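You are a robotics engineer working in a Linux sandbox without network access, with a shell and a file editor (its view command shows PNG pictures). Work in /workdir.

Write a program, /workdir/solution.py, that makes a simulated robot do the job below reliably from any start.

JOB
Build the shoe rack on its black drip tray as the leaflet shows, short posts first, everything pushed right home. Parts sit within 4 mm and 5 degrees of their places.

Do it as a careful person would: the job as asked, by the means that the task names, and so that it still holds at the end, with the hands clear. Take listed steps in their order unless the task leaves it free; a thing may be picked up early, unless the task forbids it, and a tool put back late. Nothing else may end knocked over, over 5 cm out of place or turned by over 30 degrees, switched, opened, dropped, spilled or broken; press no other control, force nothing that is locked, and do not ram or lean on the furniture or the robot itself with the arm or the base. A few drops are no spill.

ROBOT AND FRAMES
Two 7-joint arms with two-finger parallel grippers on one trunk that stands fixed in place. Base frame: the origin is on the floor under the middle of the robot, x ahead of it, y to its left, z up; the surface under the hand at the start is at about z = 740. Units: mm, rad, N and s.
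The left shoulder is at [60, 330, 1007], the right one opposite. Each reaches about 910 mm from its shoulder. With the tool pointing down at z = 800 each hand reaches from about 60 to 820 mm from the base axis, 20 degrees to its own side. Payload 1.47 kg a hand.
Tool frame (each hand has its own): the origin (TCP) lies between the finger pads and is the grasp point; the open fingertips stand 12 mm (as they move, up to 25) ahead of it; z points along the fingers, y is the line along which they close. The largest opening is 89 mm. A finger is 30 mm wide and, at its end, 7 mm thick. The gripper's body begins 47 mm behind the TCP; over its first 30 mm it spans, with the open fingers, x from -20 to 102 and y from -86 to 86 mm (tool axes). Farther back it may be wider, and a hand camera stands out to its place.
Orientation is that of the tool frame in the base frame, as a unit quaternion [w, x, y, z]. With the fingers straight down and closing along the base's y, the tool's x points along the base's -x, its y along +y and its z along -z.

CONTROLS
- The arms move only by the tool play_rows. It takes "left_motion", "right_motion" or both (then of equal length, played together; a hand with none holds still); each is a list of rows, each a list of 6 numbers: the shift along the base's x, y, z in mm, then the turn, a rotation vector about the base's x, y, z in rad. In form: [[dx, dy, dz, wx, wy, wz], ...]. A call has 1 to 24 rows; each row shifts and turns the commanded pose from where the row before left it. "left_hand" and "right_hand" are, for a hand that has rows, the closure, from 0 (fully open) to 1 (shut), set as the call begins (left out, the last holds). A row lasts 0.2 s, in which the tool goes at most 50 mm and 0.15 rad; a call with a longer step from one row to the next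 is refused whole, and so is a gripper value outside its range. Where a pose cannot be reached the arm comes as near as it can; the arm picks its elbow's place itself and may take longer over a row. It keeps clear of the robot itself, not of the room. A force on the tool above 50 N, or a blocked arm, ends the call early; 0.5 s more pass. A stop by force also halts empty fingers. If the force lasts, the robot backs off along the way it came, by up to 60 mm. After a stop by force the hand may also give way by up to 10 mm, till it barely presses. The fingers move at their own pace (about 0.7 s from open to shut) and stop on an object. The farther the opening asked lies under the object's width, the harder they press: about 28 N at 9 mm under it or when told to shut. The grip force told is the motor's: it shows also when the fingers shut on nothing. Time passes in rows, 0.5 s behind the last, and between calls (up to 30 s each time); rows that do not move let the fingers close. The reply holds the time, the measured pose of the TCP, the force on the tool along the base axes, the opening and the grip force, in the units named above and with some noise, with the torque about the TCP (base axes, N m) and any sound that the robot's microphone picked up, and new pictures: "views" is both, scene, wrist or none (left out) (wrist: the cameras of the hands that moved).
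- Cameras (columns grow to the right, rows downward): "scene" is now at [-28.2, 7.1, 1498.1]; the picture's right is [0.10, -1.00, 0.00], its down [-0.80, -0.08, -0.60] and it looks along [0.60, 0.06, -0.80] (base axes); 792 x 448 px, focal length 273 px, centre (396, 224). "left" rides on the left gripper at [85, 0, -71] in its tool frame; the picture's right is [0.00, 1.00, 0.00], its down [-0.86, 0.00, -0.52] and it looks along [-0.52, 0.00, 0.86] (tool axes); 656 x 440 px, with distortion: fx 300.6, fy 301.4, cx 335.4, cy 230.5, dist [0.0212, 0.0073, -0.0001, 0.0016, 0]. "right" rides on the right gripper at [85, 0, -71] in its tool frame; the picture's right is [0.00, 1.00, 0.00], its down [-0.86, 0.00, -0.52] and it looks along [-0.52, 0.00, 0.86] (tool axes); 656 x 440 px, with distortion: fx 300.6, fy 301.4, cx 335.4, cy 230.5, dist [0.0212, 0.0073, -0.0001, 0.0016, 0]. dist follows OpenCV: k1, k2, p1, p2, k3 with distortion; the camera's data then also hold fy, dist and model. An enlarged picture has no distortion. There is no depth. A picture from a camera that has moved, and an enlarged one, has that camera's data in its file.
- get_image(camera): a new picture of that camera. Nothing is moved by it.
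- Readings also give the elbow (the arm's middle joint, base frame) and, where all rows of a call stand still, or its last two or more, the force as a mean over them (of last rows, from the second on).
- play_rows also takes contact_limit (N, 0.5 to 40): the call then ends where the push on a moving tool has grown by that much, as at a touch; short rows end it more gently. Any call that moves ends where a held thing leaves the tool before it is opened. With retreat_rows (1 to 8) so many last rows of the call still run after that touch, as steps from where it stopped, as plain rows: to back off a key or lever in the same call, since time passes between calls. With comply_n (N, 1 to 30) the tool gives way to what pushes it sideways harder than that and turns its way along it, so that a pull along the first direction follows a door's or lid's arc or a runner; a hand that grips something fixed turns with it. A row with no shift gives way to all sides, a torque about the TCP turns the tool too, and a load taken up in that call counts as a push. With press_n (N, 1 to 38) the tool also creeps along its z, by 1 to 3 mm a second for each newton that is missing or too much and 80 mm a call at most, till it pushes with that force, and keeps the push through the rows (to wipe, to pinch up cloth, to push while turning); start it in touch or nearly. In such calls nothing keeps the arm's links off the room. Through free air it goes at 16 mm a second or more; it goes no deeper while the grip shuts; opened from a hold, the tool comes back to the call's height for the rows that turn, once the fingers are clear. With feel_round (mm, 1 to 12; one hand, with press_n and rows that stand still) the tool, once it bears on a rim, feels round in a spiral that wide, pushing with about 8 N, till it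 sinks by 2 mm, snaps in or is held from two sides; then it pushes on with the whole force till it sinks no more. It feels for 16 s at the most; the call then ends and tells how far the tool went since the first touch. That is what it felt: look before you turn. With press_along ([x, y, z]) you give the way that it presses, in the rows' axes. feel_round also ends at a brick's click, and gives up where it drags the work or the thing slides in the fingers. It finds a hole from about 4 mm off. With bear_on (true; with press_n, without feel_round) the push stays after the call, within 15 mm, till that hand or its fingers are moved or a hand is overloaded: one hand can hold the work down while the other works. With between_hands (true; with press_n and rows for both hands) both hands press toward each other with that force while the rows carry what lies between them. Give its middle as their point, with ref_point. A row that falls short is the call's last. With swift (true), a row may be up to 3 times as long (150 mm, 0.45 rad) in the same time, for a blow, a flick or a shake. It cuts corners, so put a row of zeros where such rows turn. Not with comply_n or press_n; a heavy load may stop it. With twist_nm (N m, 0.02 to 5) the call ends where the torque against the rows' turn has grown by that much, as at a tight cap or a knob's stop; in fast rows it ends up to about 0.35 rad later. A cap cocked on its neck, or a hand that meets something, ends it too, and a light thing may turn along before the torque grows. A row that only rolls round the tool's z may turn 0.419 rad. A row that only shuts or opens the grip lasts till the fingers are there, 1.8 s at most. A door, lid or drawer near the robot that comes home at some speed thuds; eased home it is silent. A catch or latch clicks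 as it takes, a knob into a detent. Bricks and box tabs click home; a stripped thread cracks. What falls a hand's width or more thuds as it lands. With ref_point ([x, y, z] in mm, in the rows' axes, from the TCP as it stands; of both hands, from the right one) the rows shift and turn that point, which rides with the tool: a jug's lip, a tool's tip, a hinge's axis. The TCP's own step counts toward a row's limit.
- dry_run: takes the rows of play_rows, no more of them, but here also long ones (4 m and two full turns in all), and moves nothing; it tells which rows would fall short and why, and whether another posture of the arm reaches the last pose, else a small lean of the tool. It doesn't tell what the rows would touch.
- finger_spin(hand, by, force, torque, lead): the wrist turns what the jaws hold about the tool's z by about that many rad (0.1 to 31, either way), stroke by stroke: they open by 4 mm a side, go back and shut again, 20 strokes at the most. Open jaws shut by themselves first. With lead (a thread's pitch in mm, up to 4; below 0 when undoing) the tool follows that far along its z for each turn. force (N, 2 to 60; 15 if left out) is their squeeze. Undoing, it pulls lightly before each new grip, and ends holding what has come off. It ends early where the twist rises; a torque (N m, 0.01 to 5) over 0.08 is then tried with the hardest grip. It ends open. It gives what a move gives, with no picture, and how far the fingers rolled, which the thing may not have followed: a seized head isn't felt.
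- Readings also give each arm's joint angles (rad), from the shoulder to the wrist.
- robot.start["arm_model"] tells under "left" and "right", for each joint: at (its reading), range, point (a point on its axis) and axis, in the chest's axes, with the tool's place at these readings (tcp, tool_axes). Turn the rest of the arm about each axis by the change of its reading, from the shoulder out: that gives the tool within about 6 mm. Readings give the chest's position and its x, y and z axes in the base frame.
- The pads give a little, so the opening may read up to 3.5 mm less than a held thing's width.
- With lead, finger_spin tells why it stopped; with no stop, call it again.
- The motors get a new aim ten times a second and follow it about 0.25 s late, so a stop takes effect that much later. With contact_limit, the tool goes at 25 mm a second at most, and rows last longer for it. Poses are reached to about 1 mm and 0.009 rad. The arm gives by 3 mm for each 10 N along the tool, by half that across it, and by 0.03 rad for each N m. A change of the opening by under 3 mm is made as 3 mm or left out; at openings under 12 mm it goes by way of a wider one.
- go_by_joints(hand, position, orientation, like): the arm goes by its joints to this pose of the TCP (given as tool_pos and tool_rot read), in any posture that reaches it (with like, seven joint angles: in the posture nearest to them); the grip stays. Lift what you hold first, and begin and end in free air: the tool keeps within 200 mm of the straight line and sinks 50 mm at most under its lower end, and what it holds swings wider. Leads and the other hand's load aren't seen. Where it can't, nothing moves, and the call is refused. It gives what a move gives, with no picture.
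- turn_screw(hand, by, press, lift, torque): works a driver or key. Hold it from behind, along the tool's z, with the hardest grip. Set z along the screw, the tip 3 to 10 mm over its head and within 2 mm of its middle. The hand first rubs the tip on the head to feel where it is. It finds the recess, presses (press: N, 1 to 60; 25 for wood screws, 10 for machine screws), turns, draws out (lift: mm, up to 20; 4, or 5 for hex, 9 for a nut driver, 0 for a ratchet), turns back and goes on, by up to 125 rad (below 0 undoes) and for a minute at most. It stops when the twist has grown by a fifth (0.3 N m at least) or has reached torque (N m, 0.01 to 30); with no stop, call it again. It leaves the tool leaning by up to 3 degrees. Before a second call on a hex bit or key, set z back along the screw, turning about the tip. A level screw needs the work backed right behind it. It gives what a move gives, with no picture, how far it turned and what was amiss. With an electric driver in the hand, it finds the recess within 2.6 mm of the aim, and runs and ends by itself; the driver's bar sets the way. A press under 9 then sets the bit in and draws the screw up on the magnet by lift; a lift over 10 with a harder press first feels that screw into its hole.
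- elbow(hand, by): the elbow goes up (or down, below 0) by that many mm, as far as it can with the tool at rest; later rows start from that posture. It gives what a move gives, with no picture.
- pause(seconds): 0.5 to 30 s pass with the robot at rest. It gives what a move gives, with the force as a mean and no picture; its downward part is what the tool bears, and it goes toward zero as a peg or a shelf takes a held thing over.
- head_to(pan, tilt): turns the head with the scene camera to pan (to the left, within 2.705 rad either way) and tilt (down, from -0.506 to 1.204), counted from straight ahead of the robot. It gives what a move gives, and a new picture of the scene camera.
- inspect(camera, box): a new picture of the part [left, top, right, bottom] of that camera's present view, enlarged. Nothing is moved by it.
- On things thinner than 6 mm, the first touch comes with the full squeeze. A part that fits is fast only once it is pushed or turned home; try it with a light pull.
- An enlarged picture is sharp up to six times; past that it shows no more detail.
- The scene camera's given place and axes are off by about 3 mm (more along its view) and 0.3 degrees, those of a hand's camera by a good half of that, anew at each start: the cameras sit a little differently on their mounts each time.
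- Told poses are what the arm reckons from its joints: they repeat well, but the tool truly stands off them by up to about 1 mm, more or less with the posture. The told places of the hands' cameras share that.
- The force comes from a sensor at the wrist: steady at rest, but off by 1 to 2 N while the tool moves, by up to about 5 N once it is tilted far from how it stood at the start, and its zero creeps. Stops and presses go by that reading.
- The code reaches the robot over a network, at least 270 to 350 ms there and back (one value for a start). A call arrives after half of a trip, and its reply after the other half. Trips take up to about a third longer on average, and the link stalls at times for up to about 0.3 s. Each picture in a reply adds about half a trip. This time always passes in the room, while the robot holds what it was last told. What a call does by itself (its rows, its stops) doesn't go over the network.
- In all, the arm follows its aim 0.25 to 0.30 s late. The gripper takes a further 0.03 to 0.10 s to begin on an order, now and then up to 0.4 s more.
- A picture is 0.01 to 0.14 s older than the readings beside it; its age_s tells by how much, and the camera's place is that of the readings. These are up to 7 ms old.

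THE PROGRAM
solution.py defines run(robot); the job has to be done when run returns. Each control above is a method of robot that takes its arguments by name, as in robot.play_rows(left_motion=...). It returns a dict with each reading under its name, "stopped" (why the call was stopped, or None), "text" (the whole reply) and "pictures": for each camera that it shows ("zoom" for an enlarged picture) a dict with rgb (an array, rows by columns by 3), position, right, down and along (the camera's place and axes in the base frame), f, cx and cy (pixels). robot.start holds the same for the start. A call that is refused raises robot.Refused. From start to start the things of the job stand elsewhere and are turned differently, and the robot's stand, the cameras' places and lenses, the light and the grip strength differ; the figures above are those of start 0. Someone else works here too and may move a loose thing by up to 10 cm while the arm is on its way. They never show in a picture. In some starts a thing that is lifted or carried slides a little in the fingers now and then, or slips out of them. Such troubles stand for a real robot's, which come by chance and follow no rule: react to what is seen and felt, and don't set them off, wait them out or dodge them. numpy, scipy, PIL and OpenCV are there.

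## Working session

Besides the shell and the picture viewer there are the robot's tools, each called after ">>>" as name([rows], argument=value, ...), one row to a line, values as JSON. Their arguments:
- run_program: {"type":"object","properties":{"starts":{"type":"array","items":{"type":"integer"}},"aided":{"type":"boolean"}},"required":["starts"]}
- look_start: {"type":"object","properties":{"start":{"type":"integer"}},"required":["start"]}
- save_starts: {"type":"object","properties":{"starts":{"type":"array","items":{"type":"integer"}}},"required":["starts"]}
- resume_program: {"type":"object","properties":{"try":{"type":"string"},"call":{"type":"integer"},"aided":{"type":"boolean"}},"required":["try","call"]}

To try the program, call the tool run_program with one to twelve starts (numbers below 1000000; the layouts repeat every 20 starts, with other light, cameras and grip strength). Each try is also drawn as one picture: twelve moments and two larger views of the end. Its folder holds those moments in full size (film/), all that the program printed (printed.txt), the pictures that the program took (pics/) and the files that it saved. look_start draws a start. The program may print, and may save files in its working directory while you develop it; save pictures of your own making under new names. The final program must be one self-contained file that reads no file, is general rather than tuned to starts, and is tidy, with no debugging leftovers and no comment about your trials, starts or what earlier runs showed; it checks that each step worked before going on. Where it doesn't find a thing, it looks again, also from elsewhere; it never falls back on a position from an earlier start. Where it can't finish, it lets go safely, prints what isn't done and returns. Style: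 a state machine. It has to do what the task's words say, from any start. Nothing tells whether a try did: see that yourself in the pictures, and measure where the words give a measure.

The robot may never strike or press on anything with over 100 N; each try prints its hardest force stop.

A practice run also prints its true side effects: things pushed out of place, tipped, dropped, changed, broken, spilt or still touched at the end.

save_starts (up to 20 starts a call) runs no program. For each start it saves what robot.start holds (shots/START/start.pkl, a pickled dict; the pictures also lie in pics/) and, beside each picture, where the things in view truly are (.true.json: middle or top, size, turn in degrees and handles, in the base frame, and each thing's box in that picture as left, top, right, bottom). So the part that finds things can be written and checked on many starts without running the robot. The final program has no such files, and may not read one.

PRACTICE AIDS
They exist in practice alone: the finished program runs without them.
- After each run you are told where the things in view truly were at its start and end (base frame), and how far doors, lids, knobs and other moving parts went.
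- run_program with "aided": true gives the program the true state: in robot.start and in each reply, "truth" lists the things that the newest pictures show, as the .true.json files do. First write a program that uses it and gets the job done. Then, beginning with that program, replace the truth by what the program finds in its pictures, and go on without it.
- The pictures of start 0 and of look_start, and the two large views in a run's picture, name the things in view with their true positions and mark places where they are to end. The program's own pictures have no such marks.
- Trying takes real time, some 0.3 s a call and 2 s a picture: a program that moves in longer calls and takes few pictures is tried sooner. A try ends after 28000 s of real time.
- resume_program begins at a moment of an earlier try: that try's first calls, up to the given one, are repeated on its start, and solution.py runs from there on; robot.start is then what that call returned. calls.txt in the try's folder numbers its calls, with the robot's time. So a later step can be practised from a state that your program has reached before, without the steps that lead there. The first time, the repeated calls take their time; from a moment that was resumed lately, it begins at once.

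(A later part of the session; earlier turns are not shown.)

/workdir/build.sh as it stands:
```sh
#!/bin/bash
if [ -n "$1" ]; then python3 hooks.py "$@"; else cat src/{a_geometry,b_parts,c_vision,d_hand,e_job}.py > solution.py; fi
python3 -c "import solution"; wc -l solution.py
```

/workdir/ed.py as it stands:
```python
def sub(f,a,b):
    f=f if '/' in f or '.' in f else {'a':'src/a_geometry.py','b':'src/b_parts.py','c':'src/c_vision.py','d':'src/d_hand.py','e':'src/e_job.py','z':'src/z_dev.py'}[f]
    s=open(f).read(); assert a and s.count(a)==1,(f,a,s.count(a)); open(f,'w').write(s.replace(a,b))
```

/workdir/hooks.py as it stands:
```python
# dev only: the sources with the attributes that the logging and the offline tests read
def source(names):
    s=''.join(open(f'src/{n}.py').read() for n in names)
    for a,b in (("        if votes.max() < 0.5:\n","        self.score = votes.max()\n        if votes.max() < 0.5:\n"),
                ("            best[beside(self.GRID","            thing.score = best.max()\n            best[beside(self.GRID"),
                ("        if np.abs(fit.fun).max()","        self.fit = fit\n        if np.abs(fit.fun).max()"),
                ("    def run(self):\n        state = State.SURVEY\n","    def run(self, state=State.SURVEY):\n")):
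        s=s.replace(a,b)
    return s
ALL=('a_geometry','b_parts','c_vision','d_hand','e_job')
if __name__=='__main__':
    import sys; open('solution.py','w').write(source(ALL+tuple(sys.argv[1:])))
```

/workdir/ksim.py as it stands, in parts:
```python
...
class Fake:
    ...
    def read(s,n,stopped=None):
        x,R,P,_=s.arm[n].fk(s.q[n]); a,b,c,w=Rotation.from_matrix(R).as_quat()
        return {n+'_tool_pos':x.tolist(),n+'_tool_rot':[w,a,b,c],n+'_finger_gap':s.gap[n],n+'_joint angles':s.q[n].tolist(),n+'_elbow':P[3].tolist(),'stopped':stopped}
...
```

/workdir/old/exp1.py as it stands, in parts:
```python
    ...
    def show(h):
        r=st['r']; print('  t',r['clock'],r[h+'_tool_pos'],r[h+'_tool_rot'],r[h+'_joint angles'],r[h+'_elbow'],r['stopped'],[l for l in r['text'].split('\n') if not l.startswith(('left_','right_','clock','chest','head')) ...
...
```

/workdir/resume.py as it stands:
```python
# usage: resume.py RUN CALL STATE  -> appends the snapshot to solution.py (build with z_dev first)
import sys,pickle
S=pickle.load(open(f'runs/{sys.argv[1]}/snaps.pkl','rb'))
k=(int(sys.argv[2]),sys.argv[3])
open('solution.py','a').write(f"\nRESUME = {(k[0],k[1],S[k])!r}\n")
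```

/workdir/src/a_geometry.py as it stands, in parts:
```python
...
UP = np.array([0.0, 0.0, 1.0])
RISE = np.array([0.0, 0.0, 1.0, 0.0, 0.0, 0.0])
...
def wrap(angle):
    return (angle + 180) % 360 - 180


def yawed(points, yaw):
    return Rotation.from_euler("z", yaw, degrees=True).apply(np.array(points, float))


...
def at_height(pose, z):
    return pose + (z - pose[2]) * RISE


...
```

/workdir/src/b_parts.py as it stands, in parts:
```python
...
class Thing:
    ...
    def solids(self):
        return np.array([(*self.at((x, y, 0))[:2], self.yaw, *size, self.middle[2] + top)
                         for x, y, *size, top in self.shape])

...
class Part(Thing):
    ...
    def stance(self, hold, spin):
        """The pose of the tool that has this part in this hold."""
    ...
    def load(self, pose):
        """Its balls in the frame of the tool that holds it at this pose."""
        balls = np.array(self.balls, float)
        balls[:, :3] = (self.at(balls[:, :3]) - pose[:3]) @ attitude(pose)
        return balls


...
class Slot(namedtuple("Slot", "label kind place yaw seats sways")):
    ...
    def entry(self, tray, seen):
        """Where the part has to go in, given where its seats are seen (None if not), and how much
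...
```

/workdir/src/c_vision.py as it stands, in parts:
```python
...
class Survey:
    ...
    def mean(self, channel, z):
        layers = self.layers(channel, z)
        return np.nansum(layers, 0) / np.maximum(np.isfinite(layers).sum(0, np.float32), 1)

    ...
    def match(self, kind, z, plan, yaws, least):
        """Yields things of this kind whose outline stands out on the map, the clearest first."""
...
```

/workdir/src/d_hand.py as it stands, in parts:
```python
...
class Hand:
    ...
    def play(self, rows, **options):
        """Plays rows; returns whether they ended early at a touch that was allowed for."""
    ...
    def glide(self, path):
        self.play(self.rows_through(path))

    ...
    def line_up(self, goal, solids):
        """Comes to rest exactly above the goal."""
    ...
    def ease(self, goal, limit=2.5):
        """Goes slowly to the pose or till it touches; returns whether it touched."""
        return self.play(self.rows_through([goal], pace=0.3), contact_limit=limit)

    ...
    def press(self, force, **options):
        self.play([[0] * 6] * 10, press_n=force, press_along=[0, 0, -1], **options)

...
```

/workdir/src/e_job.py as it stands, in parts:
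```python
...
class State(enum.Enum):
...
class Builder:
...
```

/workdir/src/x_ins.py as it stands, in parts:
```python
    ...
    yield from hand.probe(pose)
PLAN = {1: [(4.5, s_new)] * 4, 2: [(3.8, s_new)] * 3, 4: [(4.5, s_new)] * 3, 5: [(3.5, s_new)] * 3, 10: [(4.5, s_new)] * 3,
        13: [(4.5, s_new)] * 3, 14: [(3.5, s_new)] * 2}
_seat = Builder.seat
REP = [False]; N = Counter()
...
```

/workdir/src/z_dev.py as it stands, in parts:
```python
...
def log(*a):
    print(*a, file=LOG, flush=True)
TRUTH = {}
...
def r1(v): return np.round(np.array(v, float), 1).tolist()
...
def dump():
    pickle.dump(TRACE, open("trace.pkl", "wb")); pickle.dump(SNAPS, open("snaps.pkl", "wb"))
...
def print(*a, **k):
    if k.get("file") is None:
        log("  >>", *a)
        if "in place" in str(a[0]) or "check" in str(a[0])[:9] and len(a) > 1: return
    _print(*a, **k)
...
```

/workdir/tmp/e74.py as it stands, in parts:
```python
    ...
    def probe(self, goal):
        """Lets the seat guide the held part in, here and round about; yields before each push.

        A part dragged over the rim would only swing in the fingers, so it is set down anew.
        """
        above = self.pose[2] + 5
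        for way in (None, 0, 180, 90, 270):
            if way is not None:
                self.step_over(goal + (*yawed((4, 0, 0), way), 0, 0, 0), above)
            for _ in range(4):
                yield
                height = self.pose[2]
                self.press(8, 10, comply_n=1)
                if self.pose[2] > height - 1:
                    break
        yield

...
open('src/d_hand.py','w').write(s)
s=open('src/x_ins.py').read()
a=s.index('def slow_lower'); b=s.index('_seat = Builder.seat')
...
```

>>> run_program(starts=[1001,607,615,1014,331,450], aided=true)

```text
start 1001: the program ran to its end; ended at 1695 s after 943 calls; force stops 0; side effects: none; picture: runs/035_start1001/film.png
truly, at the start (base frame, mm): rack drip tray middle [535.0, 3.0, 754.0], turned -96.0 degrees; short post middle [317.0, 125.0, 775.0], turned -86.0 degrees; short post middle [320.0, 80.0, 775.0], turned -86.0 degrees; short post middle [323.0, 36.0, 775.0], turned -86.0 degrees; short post middle [326.0, -8.0, 775.0], turned -86.0 degrees; side rail middle [489.0, 248.0, 762.0], turned -85.0 degrees; side rail middle [482.0, 309.0, 762.0], turned -90.0 degrees; shelf tube middle [458.0, -265.0, 760.0], turned 1.0 degrees; shelf tube middle [459.0, -308.0, 760.0], turned 1.0 degrees; shelf tube middle [459.0, -351.0, 760.0], turned 1.0 degrees; long post middle [305.0, 302.0, 815.0], turned -86.0 degrees; long post middle [308.0, 258.0, 815.0], turned -86.0 degrees; long post middle [311.0, 214.0, 815.0], turned -86.0 degrees; long post middle [314.0, 169.0, 815.0], turned -86.0 degrees; side rail middle [457.0, 392.0, 762.0], turned -92.0 degrees; side rail middle [519.0, 459.0, 762.0], turned 87.0 degrees
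truly, at the end (base frame, mm): rack drip tray middle [539.0, 6.0, 754.0], turned -95.0 degrees; short post middle [330.0, 138.0, 786.0], turned -84.0 degrees; short post middle [656.0, 158.0, 776.0], turned -45.0 degrees; short post middle [427.0, -145.0, 779.0], turned -121.0 degrees; short post middle [622.0, -163.0, 779.0], turned -127.0 degrees; side rail middle [556.0, 232.0, 762.0], turned -85.0 degrees; side rail middle [482.0, 309.0, 762.0], turned -90.0 degrees; shelf tube middle [458.0, -265.0, 760.0], turned 1.0 degrees; shelf tube middle [459.0, -308.0, 760.0], turned 1.0 degrees; shelf tube middle [459.0, -351.0, 760.0], turned 1.0 degrees; long post middle [305.0, 302.0, 815.0], turned -86.0 degrees; long post middle [308.0, 258.0, 815.0], turned -86.0 degrees; long post middle [311.0, 214.0, 815.0], turned -86.0 degrees; long post middle [315.0, 169.0, 815.0], turned -86.0 degrees; side rail middle [457.0, 392.0, 762.0], turned -92.0 degrees; side rail middle [519.0, 459.0, 762.0], turned 87.0 degrees
seat: the short post does not go into its seat
fetch: the fingers did not close on the short post
fetch: the fingers did not close on the short post
fetch: nothing is to be seen where expected at [329.  36. 810.]
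fetch: nothing is to be seen where expected at [331.  -9. 810.]
fetch: nothing is to be seen where expected at [324.  82. 810.]
count_posts: a short post is not to be seen in the holder
fetch: nothing is to be seen where expected at [323.  82. 810.]
fetch: the fingers did not close on the short post
fetch: the fingers did not close on the short post
fetch: nothing is to be seen where expected at [323.  83. 810.]
count_posts: a short post is not to be seen in the holder
fetch: the fingers did not close on the short post
fetch: the fingers did not close on the short post
Not done: near left short post, lower right rail, lower left rail, lower far tube, lower middle tube, lower near tube, far right long post, far left long post, near right long post, near left long post, upper right rail, upper left rail, upper far tube, upper middle tube, upper near tube, top tier upright
clock 1695.2 calls 943

start 607: the program ran to its end; ended at 1504 s after 843 calls; force stops 0; side effects: none; picture: runs/035_start607/film.png
truly, at the start (base frame, mm): rack drip tray middle [658.0, 167.0, 754.0], turned -96.0 degrees; short post middle [437.0, 159.0, 775.0], turned -98.0 degrees; short post middle [431.0, 115.0, 775.0], turned -98.0 degrees; short post middle [424.0, 71.0, 775.0], turned -98.0 degrees; short post middle [418.0, 27.0, 775.0], turned -98.0 degrees; side rail middle [625.0, 399.0, 762.0], turned -87.0 degrees; side rail middle [669.0, 462.0, 762.0], turned -89.0 degrees; shelf tube middle [658.0, -115.0, 760.0], turned -6.0 degrees; shelf tube middle [654.0, -158.0, 760.0], turned -6.0 degrees; shelf tube middle [650.0, -200.0, 760.0], turned -6.0 degrees; long post middle [463.0, 335.0, 815.0], turned -98.0 degrees; long post middle [456.0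, 291.0, 815.0], turned -98.0 degrees; long post middle [450.0, 247.0, 815.0], turned -98.0 degrees; long post middle [443.0, 203.0, 815.0], turned -98.0 degrees; side rail middle [684.0, 566.0, 762.0], turned -79.0 degrees; side rail middle [502.0, 706.0, 762.0], turned 86.0 degrees
truly, at the end (base frame, mm): rack drip tray middle [658.0, 168.0, 754.0], turned -96.0 degrees; short post middle [452.0, 182.0, 772.0], turned 149.0 degrees; short post middle [544.0, 19.0, 779.0], turned -120.0 degrees; short post middle [804.0, 338.0, 748.0], turned -1.0 degrees; short post middle [738.0, -1.0, 779.0], turned -130.0 degrees; side rail middle [625.0, 399.0, 762.0], turned -87.0 degrees; side rail middle [669.0, 462.0, 762.0], turned -89.0 degrees; shelf tube middle [658.0, -115.0, 760.0], turned -6.0 degrees; shelf tube middle [654.0, -158.0, 760.0], turned -6.0 degrees; shelf tube middle [650.0, -200.0, 760.0], turned -6.0 degrees; long post middle [463.0, 335.0, 815.0], turned -98.0 degrees; long post middle [456.0, 291.0, 815.0], turned -98.0 degrees; long post middle [450.0, 247.0, 815.0], turned -98.0 degrees; long post middle [443.0, 203.0, 815.0], turned -98.0 degrees; side rail middle [684.0, 566.0, 762.0], turned -79.0 degrees; side rail middle [502.0, 706.0, 762.0], turned 86.0 degrees
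seat: the short post does not go into its seat
fetch: the fingers did not close on the short post
count_posts: a short post is not to be seen in the holder
fetch: the fingers did not close on the short post
fetch: the fingers did not close on the short post
count_posts: a short post is not to be seen in the holder
fetch: the fingers did not close on the short post
count_posts: a short post is not to be seen in the holder
fetch: the fingers did not close on the short post
fetch: the fingers did not close on the short post
count_posts: a short post is not to be seen in the holder
fetch: the fingers did not close on the short post
count_posts: a short post is not to be seen in the holder
count_posts: a short post is not to be seen in the holder
Not done: near left short post, lower right rail, lower left rail, lower far tube, lower middle tube, lower near tube, far right long post, far left long post, near right long post, near left long post, upper right rail, upper left rail, upper far tube, upper middle tube, upper near tube, top tier upright
clock 1504.2 calls 843

start 615: the program ran to its end; ended at 1183 s after 658 calls; force stops 0; side effects: none; picture: runs/035_start615/film.png
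truly, at the start (base frame, mm): rack drip tray middle [582.0, 102.0, 754.0], turned -89.0 degrees; short post middle [394.0, 178.0, 775.0], turned -91.0 degrees; short post middle [393.0, 134.0, 775.0], turned -91.0 degrees; short post middle [392.0, 89.0, 775.0], turned -91.0 degrees; short post middle [392.0, 45.0, 775.0], turned -91.0 degrees; side rail middle [587.0, 343.0, 762.0], turned -91.0 degrees; side rail middle [595.0, 415.0, 762.0], turned -89.0 degrees; shelf tube middle [582.0, -155.0, 760.0], turned -3.0 degrees; shelf tube middle [580.0, -198.0, 760.0], turned -3.0 degrees; shelf tube middle [577.0, -241.0, 760.0], turned -3.0 degrees; long post middle [397.0, 356.0, 815.0], turned -91.0 degrees; long post middle [396.0, 312.0, 815.0], turned -91.0 degrees; long post middle [395.0, 267.0, 815.0], turned -91.0 degrees; long post middle [395.0, 223.0, 815.0], turned -91.0 degrees; side rail middle [526.0, 474.0, 762.0], turned -89.0 degrees; side rail middle [522.0, 615.0, 762.0], turned 51.0 degrees
truly, at the end (base frame, mm): rack drip tray middle [582.0, 102.0, 754.0], turned -89.0 degrees; short post middle [482.0, 260.0, 779.0], turned 134.0 degrees; short post middle [678.0, 263.0, 779.0], turned -106.0 degrees; short post middle [487.0, -59.0, 779.0], turned -110.0 degrees; side rail middle [580.0, 257.0, 816.0], turned -89.0 degrees; side rail middle [581.0, 256.0, 970.0], turned -89.0 degrees; shelf tube middle [523.0, 101.0, 820.0], turned 91.0 degrees; shelf tube middle [523.0, 100.0, 974.0], turned 91.0 degrees; shelf tube middle [582.0, 101.0, 974.0], turned 91.0 degrees; long post middle [678.0, 263.0, 893.0], turned -45.0 degrees; long post middle [487.0, -60.0, 893.0], turned -91.0 degrees; long post middle [482.0, 260.0, 893.0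], turned -44.0 degrees; long post middle [683.0, -57.0, 893.0], turned -45.0 degrees; side rail middle [585.0, -54.0, 970.0], turned 91.0 degrees; side rail middle [585.0, -53.0, 816.0], turned 91.0 degrees; shelf tube middle [642.0, 103.0, 974.0], turned 91.0 degrees
The rack is built.
clock 1183.0 calls 658

start 1014: the program ran to its end; ended at 1708 s after 865 calls; force stops 0; side effects: none; picture: runs/035_start1014/film.png
truly, at the start (base frame, mm): rack drip tray middle [551.0, 53.0, 754.0], turned -92.0 degrees; short post middle [346.0, 23.0, 775.0], turned -96.0 degrees; short post middle [342.0, -22.0, 775.0], turned -96.0 degrees; short post middle [337.0, -66.0, 775.0], turned -96.0 degrees; short post middle [333.0, -110.0, 775.0], turned -96.0 degrees; side rail middle [575.0, 291.0, 762.0], turned -95.0 degrees; side rail middle [518.0, 362.0, 762.0], turned -92.0 degrees; shelf tube middle [503.0, -201.0, 760.0], turned 10.0 degrees; shelf tube middle [510.0, -244.0, 760.0], turned 10.0 degrees; shelf tube middle [518.0, -286.0, 760.0], turned 10.0 degrees; long post middle [364.0, 200.0, 815.0], turned -96.0 degrees; long post middle [359.0, 155.0, 815.0], turned -96.0 degrees; long post middle [355.0, 111.0, 815.0], turned -96.0 degrees; long post middle [350.0, 67.0, 815.0], turned -96.0 degrees; side rail middle [493.0, 432.0, 762.0], turned -94.0 degrees; side rail middle [594.0, 553.0, 762.0], turned -116.0 degrees
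truly, at the end (base frame, mm): rack drip tray middle [551.0, 53.0, 754.0], turned -92.0 degrees; short post middle [460.0, 217.0, 779.0], turned -160.0 degrees; short post middle [656.0, 209.0, 779.0], turned -129.0 degrees; short post middle [643.0, -111.0, 779.0], turned -143.0 degrees; short post middle [447.0, -103.0, 779.0], turned -156.0 degrees; side rail middle [558.0, 208.0, 816.0], turned -92.0 degrees; side rail middle [545.0, -102.0, 816.0], turned 88.0 degrees; shelf tube middle [612.0, 49.0, 974.0], turned 88.0 degrees; shelf tube middle [492.0, 55.0, 974.0], turned 88.0 degrees; shelf tube middle [552.0, 52.0, 974.0], turned 88.0 degrees; long post middle [656.0, 208.0, 893.0], turned -39.0 degrees; long post middle [460.0, 216.0, 893.0], turned -42.0 degrees; long post middle [447.0, -103.0, 893.0], turned -130.0 degrees; long post middle [643.0, -111.0, 893.0], turned -128.0 degrees; side rail middle [546.0, -102.0, 970.0], turned 88.0 degrees; side rail middle [558.0, 207.0, 970.0], turned -92.0 degrees
seat: the long post does not go into its seat
seat: the side rail does not go into its seat
seat: the shelf tube does not go into its seat
The rack is built.
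clock 1707.7 calls 865

start 331: the program ran to its end; ended at 1297 s after 693 calls; force stops 0; side effects: none; picture: runs/035_start331/film.png
truly, at the start (base frame, mm): rack drip tray middle [590.0, 40.0, 754.0], turned -88.0 degrees; short post middle [400.0, 95.0, 775.0], turned -85.0 degrees; short post middle [404.0, 50.0, 775.0], turned -85.0 degrees; short post middle [408.0, 6.0, 775.0], turned -85.0 degrees; short post middle [412.0, -38.0, 775.0], turned -85.0 degrees; side rail middle [600.0, 276.0, 762.0], turned -81.0 degrees; side rail middle [591.0, 346.0, 762.0], turned -90.0 degrees; shelf tube middle [580.0, -201.0, 760.0], turned -5.0 degrees; shelf tube middle [577.0, -243.0, 760.0], turned -5.0 degrees; shelf tube middle [573.0, -286.0, 760.0], turned -5.0 degrees; long post middle [384.0, 272.0, 815.0], turned -85.0 degrees; long post middle [388.0, 228.0, 815.0], turned -85.0 degrees; long post middle [392.0, 183.0, 815.0], turned -85.0 degrees; long post middle [396.0, 139.0, 815.0], turned -85.0 degrees; side rail middle [601.0, 449.0, 762.0], turned -82.0 degrees; side rail middle [676.0, 565.0, 762.0], turned -102.0 degrees
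truly, at the end (base frame, mm): rack drip tray middle [593.0, 39.0, 754.0], turned -87.0 degrees; short post middle [488.0, 194.0, 779.0], turned 160.0 degrees; short post middle [502.0, -126.0, 779.0], turned -111.0 degrees; short post middle [698.0, -117.0, 779.0], turned -112.0 degrees; side rail middle [600.0, -116.0, 816.0], turned 93.0 degrees; side rail middle [600.0, -117.0, 970.0], turned 93.0 degrees; shelf tube middle [533.0, 36.0, 820.0], turned 93.0 degrees; shelf tube middle [653.0, 41.0, 974.0], turned 93.0 degrees; shelf tube middle [533.0, 35.0, 974.0], turned 93.0 degrees; long post middle [488.0, 193.0, 893.0], turned -37.0 degrees; long post middle [502.0, -126.0, 893.0], turned -67.0 degrees; long post middle [684.0, 202.0, 893.0], turned -38.0 degrees; long post middle [698.0, -116.0, 893.0], turned -133.0 degrees; side rail middle [586.0, 193.0, 816.0], turned -87.0 degrees; side rail middle [586.0, 192.0, 970.0], turned -87.0 degrees; shelf tube middle [593.0, 38.0, 974.0], turned 93.0 degrees
fetch: nothing is to be seen where expected at [774. 550. 784.]
The rack is built.
clock 1296.8 calls 693

start 450: the program ran to its end; ended at 1425 s after 755 calls; force stops 0; side effects: none; picture: runs/035_start450/film.png
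truly, at the start (base frame, mm): rack drip tray middle [675.0, 4.0, 754.0], turned -89.0 degrees; short post middle [443.0, 54.0, 775.0], turned -85.0 degrees; short post middle [447.0, 10.0, 775.0], turned -85.0 degrees; short post middle [451.0, -34.0, 775.0], turned -85.0 degrees; short post middle [455.0, -79.0, 775.0], turned -85.0 degrees; side rail middle [610.0, 227.0, 762.0], turned -92.0 degrees; side rail middle [637.0, 293.0, 762.0], turned -89.0 degrees; shelf tube middle [504.0, -268.0, 760.0], turned 14.0 degrees; shelf tube middle [515.0, -309.0, 760.0], turned 14.0 degrees; shelf tube middle [526.0, -351.0, 760.0], turned 14.0 degrees; long post middle [428.0, 232.0, 815.0], turned -85.0 degrees; long post middle [432.0, 187.0, 815.0], turned -85.0 degrees; long post middle [436.0, 143.0, 815.0], turned -85.0 degrees; long post middle [440.0, 99.0, 815.0], turned -85.0 degrees; side rail middle [735.0, 382.0, 762.0], turned -95.0 degrees; side rail middle [519.0, 481.0, 762.0], turned -88.0 degrees
truly, at the end (base frame, mm): rack drip tray middle [675.0, 4.0, 754.0], turned -89.0 degrees; short post middle [574.0, 162.0, 779.0], turned -173.0 degrees; short post middle [582.0, -158.0, 779.0], turned -106.0 degrees; side rail middle [672.0, 159.0, 816.0], turned -89.0 degrees; side rail middle [672.0, 159.0, 970.0], turned -89.0 degrees; shelf tube middle [616.0, 2.0, 974.0], turned 91.0 degrees; shelf tube middle [676.0, 4.0, 974.0], turned 91.0 degrees; shelf tube middle [735.0, 5.0, 974.0], turned 91.0 degrees; long post middle [770.0, 166.0, 893.0], turned -40.0 degrees; long post middle [574.0, 162.0, 893.0], turned -85.0 degrees; long post middle [582.0, -158.0, 893.0], turned -129.0 degrees; long post middle [778.0, -153.0, 893.0], turned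 -129.0 degrees; side rail middle [680.0, -151.0, 970.0], turned 92.0 degrees; side rail middle [680.0, -151.0, 816.0], turned 91.0 degrees; shelf tube middle [615.0, 2.0, 820.0], turned 91.0 degrees; shelf tube middle [676.0, 5.0, 820.0], turned 91.0 degrees
fetch: nothing is to be seen where expected at [ 683. -226.  760.]
The rack is built.
clock 1424.4 calls 755
```

```bash
cd /workdir && cat > tmp/show.sh <<'EOF'
#!/bin/bash
# show.sh RUN from to : compact log between call numbers
awk -v a=$2 -v b=$3 'match($0,/#[0-9]+/){n=substr($0,RSTART+1,RLENGTH-1)+0} n>=a&&n<=b' runs/$1/log.txt | grep -v -E "elbow|^\[.*(plan|aim|fetch)|  tray|part was|  move|  side rail|  shelf|leaflet|spool" | sed -e "s/play_rows //; s/stop=.*//; s/ slant.* score/ sc/; s/ tilt [0-9-]* pic.*//; s/'press_n': //; s/ pinch.*//" | cut -c1-150
EOF
chmod +x tmp/show.sh; grep -n -E "seat$|TROUBLE" runs/035_start607/log.txt | head -6; tmp/show.sh 035_start607 108 195 | grep -v sight
```

```text
48:[181s #93] seat
70:[226s #117] seat
93:[272s #143] seat
115:[319s #168] seat
123:  TROUBLE the short post does not go into its seat
124:  >> seat: the short post does not go into its seat
    #112 {'contact_limit': 6} -> z 803.9 xy [424.0, 75.4] F [0.0, 0.6, 0.0] T [-0.09, 0.0, 0.0] gap 27.6 
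  ERR [0.7, 1.7, 0.0]
[226s #117] seat
  set_down at [771.6, 319.7, 806.7, 324.0, 22.0, 0.0] shift [0.5, 1.7] yaw 0.0
    #121 {'contact_limit': 2.5} -> z 830.6 xy [771.5, 319.1] F [-1.1, -0.2, 0.1] T [-0.21, 0.06, -0.03] gap 15.9 
    #122 {8, 'comply_n': 1} -> z 827.4 xy [769.8, 317.7] F [-2.7, -0.9, 7.1] T [-0.15, 0.07, -0.02] gap 15.9 
    #123 {8, 'comply_n': 1} -> z 807.8 xy [768.8, 317.9] F [-1.0, 0.4, 8.1] T [-0.1, 0.06, -0.01] gap 15.9 
  height 1.1 pose off [-2.8, -1.8, 1.1, 0.0, 0.4, 0.5]
    #124 {14} -> z 807.7 xy [769.2, 317.8] F [-2.7, 0.9, 13.8] T [-0.16, 0.14, -0.01] gap 15.9 
[242s #125] check
  >>    check [ 0.2  0.8 -0.3]
  >> far left short post: in place
  truth ('short post', [-0.5, -0.2, 0.0], -59.0, {'tilt': 0})
    #138 {'contact_limit': 6} -> z 803.0 xy [428.6, 117.1] F [0.2, 0.5, 0.3] T [-0.07, 0.01, -0.01] gap 27.9 
  ERR [-1.5, -1.0, 0.0]
[272s #143] seat
  set_down at [539.9, 20.8, 806.7, 324.0, 22.0, 0.0] shift [-1.3, -1.2] yaw 0.0
    #145 {'contact_limit': 2.5} -> z 807.3 xy [540.4, 20.5] F [0.1, 0.6, 0.7] T [-0.09, -0.05, -0.01] gap 15.9 
  height 0.6 pose off [0.5, -0.3, 0.6, 0.3, 0.2, -0.0]
    #146 {14} -> z 807.2 xy [540.9, 19.6] F [-3.2, 4.5, 13.7] T [-0.02, 0.01, -0.01] gap 15.9 
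[281s #147] check
  >>    check [-0.2 -0.2  0.2]
  >> near right short post: in place
  truth ('short post', [-1.1, -0.9, 0.0], -118.0, {'tilt': 0})
    #162 {'contact_limit': 6} -> z 803.0 xy [434.0, 158.1] F [-0.3, 0.6, 0.0] T [-0.1, -0.09, -0.05] gap 27.9 
  ERR [-0.6, 1.7, 0.0]
[319s #168] seat
  set_down at [576.2, 343.1, 807.3, 294.0, 32.0, 0.0] shift [-0.8, 1.6] yaw 0.0
    #170 {'contact_limit': 2.5} -> z 827.5 xy [576.5, 343.5] F [-0.8, 0.4, 3.6] T [-0.12, 0.0, 0.0] gap 15.9 
    #171 {8, 'comply_n': 1} -> z 825.8 xy [576.1, 344.5] F [-1.6, 0.8, 7.9] T [-0.06, 0.03, 0.02] gap 15.6 
    #172 {8, 'comply_n': 1} -> z 826.8 xy [576.0, 344.5] F [0.1, 0.1, 8.7] T [-0.09, -0.12, 0.02] gap 15.6 
    #173 {8, 'comply_n': 1} -> z 823.4 xy [575.1, 344.1] F [0.5, -0.1, 7.9] T [-0.1, -0.08, 0.01] gap 15.6 
    #174 {8, 'comply_n': 1} -> z 824.2 xy [575.5, 344.3] F [1.4, -0.3, 7.4] T [-0.16, -0.13, -0.01] gap 15.6 
  height 16.9 pose off [-0.7, 1.2, 16.9, 0.2, -0.2, 0.4]
  TROUBLE the short post does not go into its seat
  >> seat: the short post does not go into its seat
[335s #174] put_back
  set_down at [434.1, 158.1, 803.3, 30.0, 32.0, 0.0] shift [-121.3, -190.5] yaw 6.0
    #177 {'contact_limit': 2.5} -> z 819.4 xy [434.5, 158.9] F [-0.8, 0.8, 0.7] T [-0.1, -0.08, -0.06] gap 15.6 
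    #178 {8, 'comply_n': 1} -> z 819.3 xy [434.9, 158.5] F [-0.3, 0.3, 6.4] T [-0.07, -0.02, -0.03] gap 15.6 
    #179 {8, 'comply_n': 1} -> z 819.3 xy [434.8, 158.4] F [0.5, 0.8, 8.7] T [-0.03, -0.04, -0.04] gap 15.6 
    #180 {8, 'comply_n': 1} -> z 819.5 xy [435.0, 158.1] F [-0.4, 0.6, 8.7] T [-0.07, 0.04, -0.03] gap 15.6 
    #181 {8, 'comply_n': 1} -> z 819.5 xy [434.9, 158.1] F [0.6, 0.8, 8.5] T [-0.03, -0.04, -0.03] gap 15.6 
  height 16.2 pose off [0.8, 0.0, 16.2, -0.2, 0.0, 0.9]
[362s #182] survey
```

```bash
cd /workdir && cat > tmp/posts.py <<'EOF'
import sys,pickle,numpy as np
T=pickle.load(open(f'runs/{sys.argv[1]}/trace.pkl','rb')); a,b=int(sys.argv[2]),int(sys.argv[3]); last=None
for t in T:
    if a<=t['n']<=b and t['truth']:
        L=[(tuple(int(v) for v in x['centre']),x['tilt']) for x in t['truth'] if x['name']=='short post']
        odd=[p for p in L if p[1]>0 or p[0][2] not in (775,779)]
        if odd!=last: print(t['n'],t['state'][:5],t['hand'][0],np.round(t['pose'][:5]).astype(int).tolist(),odd)
        last=odd
EOF
python3 tmp/posts.py 035_start607 168 843 | head -24; echo; grep -E "seat$|TROUBLE|put_back" runs/035_start1001/log.txt | head -8 | tr '\n' ';'; python3 tmp/posts.py 035_start1001 168 200 | head -16
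```

```text
168 aim l [560, 379, 962, -66, 30] [((561, 378, 933), 2)]
169 seat l [577, 344, 857, -66, 32] [((578, 342, 828), 1)]
170 seat l [576, 344, 828, -66, 32] [((578, 342, 801), 3)]
171 seat l [576, 344, 826, -66, 32] [((577, 343, 800), 3), ((771, 316, 778), 1)]
172 seat l [576, 344, 827, -66, 32] [((578, 343, 803), 4), ((786, 328, 783), 1)]
173 seat l [575, 344, 823, -66, 32] [((577, 343, 802), 6), ((804, 338, 748), 90)]
174 seat l [576, 344, 824, -66, 32] [((577, 343, 803), 6), ((804, 338, 748), 90)]
175 put_b l [575, 344, 953, -66, 32] [((576, 342, 932), 6), ((804, 338, 748), 90)]
176 put_b l [434, 158, 958, 30, 32] [((436, 160, 937), 6), ((804, 338, 748), 90)]
177 put_b l [434, 159, 819, 30, 32] [((437, 160, 799), 6), ((804, 338, 748), 90)]
178 put_b l [435, 158, 819, 30, 32] [((437, 160, 798), 6), ((804, 338, 748), 90)]
182 put_b l [435, 158, 820, 30, 32] [((452, 182, 772), 90), ((804, 338, 748), 90)]

[183s #98] seat;[229s #122] seat;[274s #148] seat;[327s #175] seat;  TROUBLE the short post does not go into its seat;  >> seat: the short post does not go into its seat;[343s #181] put_back;  TROUBLE the fingers did not close on the short post;168 fetch l [293, 103, 927, 45, 30] []
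172 fetch l [319, 126, 923, 45, 12] [((318, 125, 896), 0)]
173 fetch l [319, 126, 923, 45, 12] [((318, 125, 895), 0)]
174 aim l [445, 236, 924, -81, 15] [((445, 235, 897), 3)]
175 aim l [445, 236, 924, -81, 15] [((445, 236, 897), 3)]
176 seat l [455, 177, 855, -81, 12] [((455, 178, 828), 0)]
177 seat l [455, 177, 826, -81, 12] [((455, 177, 802), 3)]
178 seat l [455, 177, 824, -81, 12] [((455, 178, 803), 7), ((666, 169, 784), 3)]
179 seat l [455, 177, 824, -81, 12] [((455, 178, 803), 7), ((656, 158, 776), 90)]
182 put_b l [455, 177, 920, -81, 11] [((454, 178, 899), 7), ((656, 158, 776), 90)]
183 put_b l [319, 126, 923, 45, 12] [((318, 125, 902), 7), ((656, 158, 776), 90)]
184 put_b l [319, 126, 820, 45, 12] [((318, 125, 798), 7), ((656, 158, 776), 90)]
185 put_b l [319, 126, 819, 45, 12] [((319, 125, 798), 7), ((656, 158, 776), 90)]
189 put_b l [319, 126, 819, 45, 12] [((329, 138, 786), 37), ((656, 158, 776), 90)]
190 surve l [319, 127, 924, 45, 12] [((330, 138, 786), 37), ((656, 158, 776), 90)]
```

```bash
cd /workdir && python3 - <<'EOF'
import pickle,numpy as np
for r,a,b in (('035_start607',169,174),('035_start1001',176,181)):
    for t in pickle.load(open(f'runs/{r}/trace.pkl','rb')):
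        if a<=t['n']<=b:
            y=[x for x in t['truth'] if 'tray' in x['name']][0]
            print(t['n'],round(t['clock'],1),y['centre'],y['yaw'],y['tilt'],y['foot_top_z'],'elbow',np.round(t['elbow']).astype(int).tolist(),'F',t['force'])
EOF
ls runs/035_start607/film | head -20; ls runs/035_start607/pics | grep png | sort -n | sed -n '50,70p' | tr '\n' ' '; grep -E "^ *17[0-4]\b" runs/035_start607/calls.txt | cut -c1-200
```

```text
169 321.2 [658.0, 167.0, 754.0] -96.0 0 [740.0, 768.0] elbow [136, 617, 985] F [0.0, 0.8, 0.0]
170 323.9 [658.0, 167.0, 754.0] -96.0 0 [739.0, 768.0] elbow [134, 617, 976] F [-0.8, 0.4, 3.6]
171 326.7 [658.0, 167.0, 753.0] -96.0 0 [738.0, 769.0] elbow [132, 617, 975] F [-1.6, 0.8, 7.9]
172 329.7 [658.0, 168.0, 754.0] -96.0 0 [740.0, 768.0] elbow [131, 617, 975] F [0.1, 0.1, 8.7]
173 332.5 [658.0, 168.0, 754.0] -96.0 0 [740.0, 769.0] elbow [132, 617, 977] F [0.5, -0.1, 7.9]
174 335.4 [658.0, 168.0, 754.0] -96.0 0 [740.0, 768.0] elbow [132, 617, 976] F [1.4, -0.3, 7.4]
176 329.0 [535.0, 3.0, 754.0] -96.0 0 [740.0, 768.0] elbow [212, 581, 1060] F [-0.6, -0.2, 0.0]
177 331.5 [535.0, 3.0, 754.0] -96.0 0 [739.0, 768.0] elbow [214, 581, 1050] F [-0.4, -0.4, 0.0]
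178 334.3 [539.0, 6.0, 754.0] -95.0 0 [740.0, 768.0] elbow [215, 580, 1052] F [0.1, -0.3, 8.0]
179 337.1 [539.0, 6.0, 754.0] -95.0 0 [740.0, 768.0] elbow [215, 580, 1052] F [0.1, -0.4, 8.0]
180 340.0 [539.0, 6.0, 754.0] -95.0 0 [740.0, 768.0] elbow [215, 580, 1052] F [0.3, -0.5, 8.0]
181 342.8 [539.0, 6.0, 754.0] -95.0 0 [740.0, 768.0] elbow [215, 580, 1052] F [0.1, -0.4, 8.0]
00_0s.png
01_58s.png
02_97s.png
03_160s.png
04_232s.png
05_360s.png
06_496s.png
07_729s.png
08_860s.png
09_1063s.png
10_1242s.png
11_1504s.png
184_zoom.png 191_zoom.png 198_left.png 201_zoom.png 225_left.png 227_left.png 229_left.png 232_left.png 234_left.png 236_left.png 239_right.png 241_right.png 243_right.png 246_right.png 254_zoom.png 256_zoom.png 258_zoom.png 260_zoom.png 262_zoom.png 264_zoom.png 266_zoom.png 170 323.9 s play_rows
171 326.7 s play_rows
172 329.7 s play_rows
173 332.5 s play_rows
174 335.4 s play_rows
```

```bash
cd /workdir && cat > tmp/sd4.py <<'EOF'
import glob,re,collections,pickle,numpy as np
import hooks; exec(hooks.source(hooks.ALL[:2]))
rows=[]
for f in sorted(glob.glob('runs/02[0-9]*/log.txt')):
    run=f.split('/')[1]
    try: T={t['n']:t for t in pickle.load(open(f'runs/{run}/trace.pkl','rb'))}
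    except Exception: continue
    if not T or not T[min(T)]['truth']: continue
    R={}; st=None
    def near(n,name,at):
        P=[x for x in T[n]['truth'] or [] if name in x['name']]
        return np.array(min(P,key=lambda x:np.linalg.norm(np.array(x['centre'])-at))['centre']) if P else np.full(3,np.nan)
    for l in open(f):
        m=re.match(r'  move (.*?) (left|right) Hold\(flip=(\d+), tilt=(-?\d+)',l)
        if m: R=dict(run=run,label=m.group(1),hand=m.group(2)[0],tilt=int(m.group(4)))
        m=re.match(r'\[\d+s #(\d+)\] (\w+)',l)
        if m: st=m.group(2)
        if 'short post' not in R.get('label',''): continue
        m=re.match(r'    #(\d+) sight (\[.*?\]) off .* slant (\[.*?\]) h (\d+)',l)
        if m and st in('fetch','aim'):
            n=int(m.group(1)); p=np.array(eval(m.group(2))); R[st]=dict(p=p,slant=np.array(eval(m.group(3))),h=int(m.group(4)),pose=T[n]['pose'],n=n)
            if st=='fetch': R['e1']=(p-near(n,'post',p-35*UP))[:2]
        m=re.match(r'    #(\d+) play_rows {.contact_limit.: 6',l)
        if m and st=='fetch': R['grasp']=T[int(m.group(1))+1]['pose']; R['gtruth']=near(int(m.group(1))+1,'post',R['grasp'][:3]-27*UP)
        m=re.match(r'  set_down at (\[.*?\])',l)
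        if m and st=='seat': R['plan']=np.array(eval(m.group(1)))
        m=re.match(r'    #(\d+) play_rows {.contact_limit.: 2.5',l)
        if m and st=='seat' and 'aim' in R:
            n=int(m.group(1))-1; t=T[n]; R['line']=t['pose']
            R['inhand']=(near(n,'post',t['pose'][:3]-27*UP)-R['aim']['p']-(t['pose']-R['plan'])[:3])[:2]
        m=re.match(r"  truth \('short post', (\[.*?\])",l)
        if m and 'inhand' in R and 'e1' in R: R['e3']=-np.array(eval(m.group(1)))[:2]; rows.append(R); R={}
np.set_printoptions(precision=2,suppress=True)
tf=lambda v,h: yawed((*v,0),-h)[:2]
pickle.dump(rows,open('tmp/sd4.pkl','wb'))
for h in 'lr':
    V=[r for r in rows if r['hand']==h and np.isfinite(r['inhand']).all() and np.abs(r['inhand']).max()<6]
    for name,f in (('cap-truth',lambda r:tf(r['e1'],r['fetch']['pose'][3])),('inhand',lambda r:tf(r['inhand'],r['line'][3])),('socket-truth',lambda r:tf(r['e3'],r['line'][3])),('total',lambda r:tf(r['e3']+r['inhand'],r['line'][3]))):
        A=np.array([f(r) for r in V]); print(h,len(V),name,A.mean(0),A.std(0),'max',np.linalg.norm(A,axis=1).max().round(1))
    print(' aim h',np.percentile([r['aim']['h'] for r in V],[10,50,90]),'fetch h',np.percentile([r['fetch']['h'] for r in V],[10,50,90]),'view-work heading >20:',np.mean([abs(wrap(r['aim']['pose'][3]-r['line'][3]))>20 for r in V]).round(2),np.mean([abs(wrap(r['fetch']['pose'][3]-r['grasp'][3]))>20 for r in V]).round(2))
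    for t in (12,22,32):
        A=np.array([tf(r['inhand'],r['line'][3]) for r in V if r['tilt']==t])
        if len(A): print('  tilt',t,len(A),A.mean(0),A.std(0))
EOF
python3 tmp/sd4.py 2>&1 | tail -22 || true; PYTHONPATH=. python3 tmp/sd4.py | tail -20
```

```text
l 71 cap-truth [-0.02  0.21] [1.18 1.12] max 2.6
l 71 inhand [-0.09 -0.02] [1.18 0.46] max 2.5
l 71 socket-truth [-0.18  0.11] [1.07 0.77] max 3.5
l 71 total [-0.26  0.09] [0.89 0.74] max 2.7
 aim h [181. 185. 264.] fetch h [166. 212. 220.] view-work heading >20: 0.0 0.07
  tilt 12 16 [0.16 0.06] [0.98 0.38]
  tilt 22 51 [-0.06 -0.04] [1.21 0.49]
  tilt 32 4 [-1.45 -0.16] [0.1  0.39]
r 85 cap-truth [0.15 0.03] [0.69 0.65] max 2.0
r 85 inhand [-0.15 -0.11] [0.72 0.54] max 1.7
r 85 socket-truth [0.12 0.05] [0.71 0.61] max 1.8
r 85 total [-0.03 -0.06] [0.45 0.63] max 1.6
 aim h [177.4 185.  254.6] fetch h [132. 135. 141.] view-work heading >20: 0.0 0.01
  tilt 12 2 [-0.59  0.37] [0.41 0.1 ]
  tilt 22 68 [-0.14 -0.13] [0.74 0.51]
  tilt 32 12 [-0.3  -0.05] [0.58 0.68]Traceback (most recent call last):
  File "/workdir/tmp/sd4.py", line 2, in <module>
    import hooks; exec(hooks.source(hooks.ALL[:2]))
                  ~~~~^^^^^^^^^^^^^^^^^^^^^^^^^^^^^
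  File "<string>", line 19, in <module>
ModuleNotFoundError: No module named 'cv2'
```

```bash
cd /workdir && cat > src/x_stall.py <<'EOF'

# experiment: what a push on the rim does
def state_line(tag, hand, pose):
    L = TRUTH["_last"]
    odd = [(tuple(int(v) for v in x["centre"]), x["tilt"]) for x in L if x["name"] == "short post" and (x["tilt"] > 0 or x["centre"][2] not in (775, 779))]
    y = [x for x in L if "tray" in x["name"]][0]
    log("STALL", tag, r1((hand.pose - pose)[:3]), hand.opening, odd, [int(v) for v in y["centre"] + y["foot_top_z"]])
def seat(self):
    move, hand = self.move, self.move.hand
    pose = move.entry.stance(move.hold, move.put)
    hand.line_up(pose, self.solids())
    hand.glide([pose + 30 * RISE])
    hand.ease(at_height(hand.pose, pose[2]), 2, 0.03) if False else hand.play([[0, 0, -1, 0, 0, 0]] * 24, contact_limit=1.5)
    state_line("land", hand, pose)
    for f in (2, 2, 3, 3, 4, 4, 5, 5, 6, 6, 8, 8, 8):
        hand.press(f, comply_n=1); state_line(f, hand, pose)
        if hand.pose[2] < pose[2] + 3: break
    return State.DONE
Builder.seat = seat
EOF
./build.sh z_dev x_stall >/dev/null && python3 resume.py 035_start1001 175 seat
```

```text
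(no output)
```

>>> resume_program(try="035_start1001", call=175, aided=true)

```text
start 1001: the program ran to its end; ended at 370 s after 16 calls; force stops 0; side effects: rack short post is still touched; picture: runs/036_start1001/film.png
truly, at the start (base frame, mm): rack drip tray middle [535.0, 3.0, 754.0], turned -96.0 degrees; short post middle [317.0, 125.0, 775.0], turned -86.0 degrees; short post middle [320.0, 80.0, 775.0], turned -86.0 degrees; short post middle [323.0, 36.0, 775.0], turned -86.0 degrees; short post middle [326.0, -8.0, 775.0], turned -86.0 degrees; side rail middle [489.0, 248.0, 762.0], turned -85.0 degrees; side rail middle [482.0, 309.0, 762.0], turned -90.0 degrees; shelf tube middle [458.0, -265.0, 760.0], turned 1.0 degrees; shelf tube middle [459.0, -308.0, 760.0], turned 1.0 degrees; shelf tube middle [459.0, -351.0, 760.0], turned 1.0 degrees; long post middle [305.0, 302.0, 815.0], turned -86.0 degrees; long post middle [308.0, 258.0, 815.0], turned -86.0 degrees; long post middle [311.0, 214.0, 815.0], turned -86.0 degrees; long post middle [314.0, 169.0, 815.0], turned -86.0 degrees; side rail middle [457.0, 392.0, 762.0], turned -92.0 degrees; side rail middle [519.0, 459.0, 762.0], turned 87.0 degrees
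truly, at the end (base frame, mm): rack drip tray middle [535.0, 3.0, 754.0], turned -96.0 degrees; short post middle [649.0, 152.0, 779.0], turned -72.0 degrees; short post middle [420.0, -145.0, 779.0], turned -123.0 degrees; short post middle [615.0, -166.0, 779.0], turned -122.0 degrees; side rail middle [556.0, 232.0, 762.0], turned -85.0 degrees; side rail middle [482.0, 309.0, 762.0], turned -90.0 degrees; shelf tube middle [458.0, -265.0, 760.0], turned 1.0 degrees; shelf tube middle [459.0, -308.0, 760.0], turned 1.0 degrees; shelf tube middle [459.0, -351.0, 760.0], turned 1.0 degrees; long post middle [305.0, 302.0, 815.0], turned -86.0 degrees; long post middle [308.0, 258.0, 815.0], turned -86.0 degrees; long post middle [311.0, 214.0, 815.0], turned -86.0 degrees; long post middle [315.0, 169.0, 815.0], turned -86.0 degrees; side rail middle [457.0, 392.0, 762.0], turned -92.0 degrees; side rail middle [519.0, 459.0, 762.0], turned 87.0 degrees; shelf tube middle [460.0, -394.0, 760.0], turned 1.0 degrees
clock 369.9 calls 191
```

```bash
cd /workdir && grep -h STALL runs/036*/log.txt | cut -c7-; ./build.sh z_dev x_stall >/dev/null && python3 resume.py 035_start607 168 seat
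```

```text
land [0.3, -0.0, 24.0] 16.0 [((455, 178, 802), 1)] [535, 3, 754, 740, 768]
2 [0.3, 0.1, 23.7] 16.0 [((455, 178, 802), 1)] [535, 3, 754, 740, 768]
2 [0.3, 0.1, 23.6] 16.0 [((455, 178, 802), 1)] [535, 3, 754, 740, 768]
3 [0.1, 0.1, 22.9] 16.0 [((455, 178, 802), 1)] [535, 3, 754, 739, 768]
3 [0.1, 0.1, 22.9] 16.0 [((455, 178, 802), 1)] [535, 3, 754, 739, 768]
4 [-0.3, 0.7, 22.1] 16.0 [((455, 178, 801), 2)] [535, 3, 753, 739, 768]
4 [-0.4, 0.7, 22.3] 16.0 [((455, 178, 801), 3)] [535, 3, 754, 739, 768]
5 [-0.6, 0.9, 21.6] 16.0 [((454, 179, 801), 3), ((649, 151, 779), 1)] [535, 3, 754, 739, 768]
5 [-0.4, 0.8, 21.3] 16.0 [((455, 179, 801), 3), ((650, 152, 779), 1)] [535, 3, 753, 738, 768]
6 [-0.6, 0.7, 20.8] 16.0 [((454, 179, 800), 3)] [535, 3, 754, 738, 769]
6 [-0.9, 0.3, 20.8] 16.0 [((454, 178, 801), 4)] [535, 3, 754, 739, 769]
8 [-1.2, 0.4, 21.3] 16.0 [((454, 178, 803), 6)] [535, 3, 754, 740, 768]
8 [-1.2, 0.1, 21.2] 16.0 [((454, 178, 803), 7)] [535, 3, 754, 740, 768]
8 [-1.2, -0.1, 21.2] 16.0 [((454, 178, 803), 7)] [535, 3, 754, 740, 768]
```

>>> resume_program(try="035_start607", call=168, aided=true)

```text
start 607: the program ran to its end; ended at 363 s after 16 calls; force stops 0; side effects: rack short post is still touched; picture: runs/037_start607/film.png
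truly, at the start (base frame, mm): rack drip tray middle [658.0, 167.0, 754.0], turned -96.0 degrees; short post middle [437.0, 159.0, 775.0], turned -98.0 degrees; short post middle [431.0, 115.0, 775.0], turned -98.0 degrees; short post middle [424.0, 71.0, 775.0], turned -98.0 degrees; short post middle [418.0, 27.0, 775.0], turned -98.0 degrees; side rail middle [625.0, 399.0, 762.0], turned -87.0 degrees; side rail middle [669.0, 462.0, 762.0], turned -89.0 degrees; shelf tube middle [658.0, -115.0, 760.0], turned -6.0 degrees; shelf tube middle [654.0, -158.0, 760.0], turned -6.0 degrees; shelf tube middle [650.0, -200.0, 760.0], turned -6.0 degrees; long post middle [463.0, 335.0, 815.0], turned -98.0 degrees; long post middle [456.0, 291.0, 815.0], turned -98.0 degrees; long post middle [450.0, 247.0, 815.0], turned -98.0 degrees; long post middle [443.0, 203.0, 815.0], turned -98.0 degrees; side rail middle [684.0, 566.0, 762.0], turned -79.0 degrees; side rail middle [502.0, 706.0, 762.0], turned 86.0 degrees
truly, at the end (base frame, mm): rack drip tray middle [658.0, 167.0, 753.0], turned -96.0 degrees; short post middle [577.0, 342.0, 800.0], turned 166.0 degrees; short post middle [543.0, 19.0, 779.0], turned -118.0 degrees; short post middle [773.0, 316.0, 779.0], turned -59.0 degrees; short post middle [738.0, -2.0, 779.0], turned -120.0 degrees; side rail middle [625.0, 399.0, 762.0], turned -87.0 degrees; side rail middle [669.0, 462.0, 762.0], turned -89.0 degrees; shelf tube middle [658.0, -115.0, 760.0], turned -6.0 degrees; shelf tube middle [654.0, -158.0, 760.0], turned -6.0 degrees; shelf tube middle [650.0, -200.0, 760.0], turned -6.0 degrees; long post middle [463.0, 335.0, 815.0], turned -98.0 degrees; long post middle [456.0, 291.0, 815.0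], turned -98.0 degrees; long post middle [450.0, 247.0, 815.0], turned -98.0 degrees; long post middle [443.0, 203.0, 815.0], turned -98.0 degrees; side rail middle [684.0, 566.0, 762.0], turned -79.0 degrees; side rail middle [502.0, 706.0, 762.0], turned 86.0 degrees
clock 363.0 calls 184
```

```bash
cd /workdir && grep -h STALL runs/037*/log.txt | cut -c7-
```

```text
land [0.6, 0.4, 23.2] 15.9 [((578, 341, 802), 0)] [658, 167, 754, 740, 768]
2 [0.3, 0.6, 23.3] 15.9 [((578, 342, 802), 0)] [658, 167, 754, 740, 768]
2 [-0.3, 0.8, 22.8] 15.9 [((578, 342, 802), 1)] [658, 167, 754, 740, 768]
3 [-0.3, 0.7, 22.6] 15.9 [((578, 342, 802), 1)] [658, 167, 754, 739, 768]
3 [-0.4, 0.7, 22.5] 15.9 [((577, 342, 802), 1)] [658, 167, 754, 739, 768]
4 [-0.2, 0.9, 22.3] 15.9 [((577, 342, 801), 1)] [658, 167, 753, 739, 768]
4 [-0.1, 0.9, 22.3] 15.9 [((577, 342, 801), 1)] [658, 167, 753, 739, 768]
5 [-0.2, 1.0, 22.0] 15.9 [((577, 342, 801), 1)] [658, 167, 753, 739, 768]
5 [-0.2, 1.0, 22.0] 15.9 [((577, 342, 801), 1)] [658, 167, 753, 739, 768]
6 [-0.1, 1.0, 21.6] 15.9 [((577, 342, 801), 1)] [658, 167, 753, 739, 767]
6 [0.0, 1.0, 21.4] 15.9 [((578, 342, 801), 1)] [658, 167, 753, 739, 768]
8 [-0.2, 1.3, 20.9] 15.9 [((577, 342, 800), 1)] [658, 167, 753, 739, 767]
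8 [-0.3, 1.3, 21.1] 15.9 [((577, 342, 800), 1)] [658, 167, 753, 739, 767]
8 [-0.5, 1.4, 20.9] 15.9 [((577, 342, 800), 1)] [658, 167, 753, 739, 768]
```

```bash
cd /workdir && python3 - <<'EOF'
import glob,pickle,numpy as np
F=[]
for f in glob.glob('runs/02[0-9]*/trace.pkl'):
    T=pickle.load(open(f,'rb'))
    for a,b in zip(T,T[1:]):
        if b['state']=='seat' and a['state']=='aim' and b['force']: F.append(b['force'])
F=np.array(F); print(len(F),np.percentile(F,[0.5,5,50,95,99.5],axis=0).round(1).T)
EOF
cp old/src_029/{a_geometry,b_parts,c_vision,d_hand,e_job}.py src/ && cp src/x_ins.py tmp/x_ins_034.py && python3 - <<'EOF'
s=open('tmp/e74.py').read()
s=s[:s.index("s=open('src/x_ins.py')")]
s=s.replace('''            for _ in range(4):
                yield
                height = self.pose[2]
                self.press(8, 10, comply_n=1)
                if self.pose[2] > height - 1:''','''            for _ in range(5):
                yield
                height = self.pose[2]
                self.press(4, 14, comply_n=1)
                if self.pose[2] > height - 1:''')
s+='''
sub('b',"    proud = 11\\n","    proud = 8\\n")
'''
open('tmp/e76.py','w').write(s)
s=open('src/x_ins.py').read()
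a=s.index('PLAN = {'); b=s.index('_seat = Builder.seat')
s=s[:a]+'''PLAN = {1: [(2.5, s_new)] * 3, 2: [(3.5, s_new)] * 3, 3: [(4.5, s_new)] * 5, 4: [(4.5, s_new)] * 3, 5: [(3.5, s_new)] * 3}
'''+s[b:]
open('src/x_ins.py','w').write(s)
EOF
python3 -c "exec(open('tmp/e76.py').read())" && ./build.sh z_dev x_ins
```

```text
718 [[-1.9 -1.   0.   1.   1.5]
 [-1.6 -0.8  0.   0.9  1.5]
 [-2.1 -1.3 -0.4  0.4  1. ]]
1710 solution.py
```

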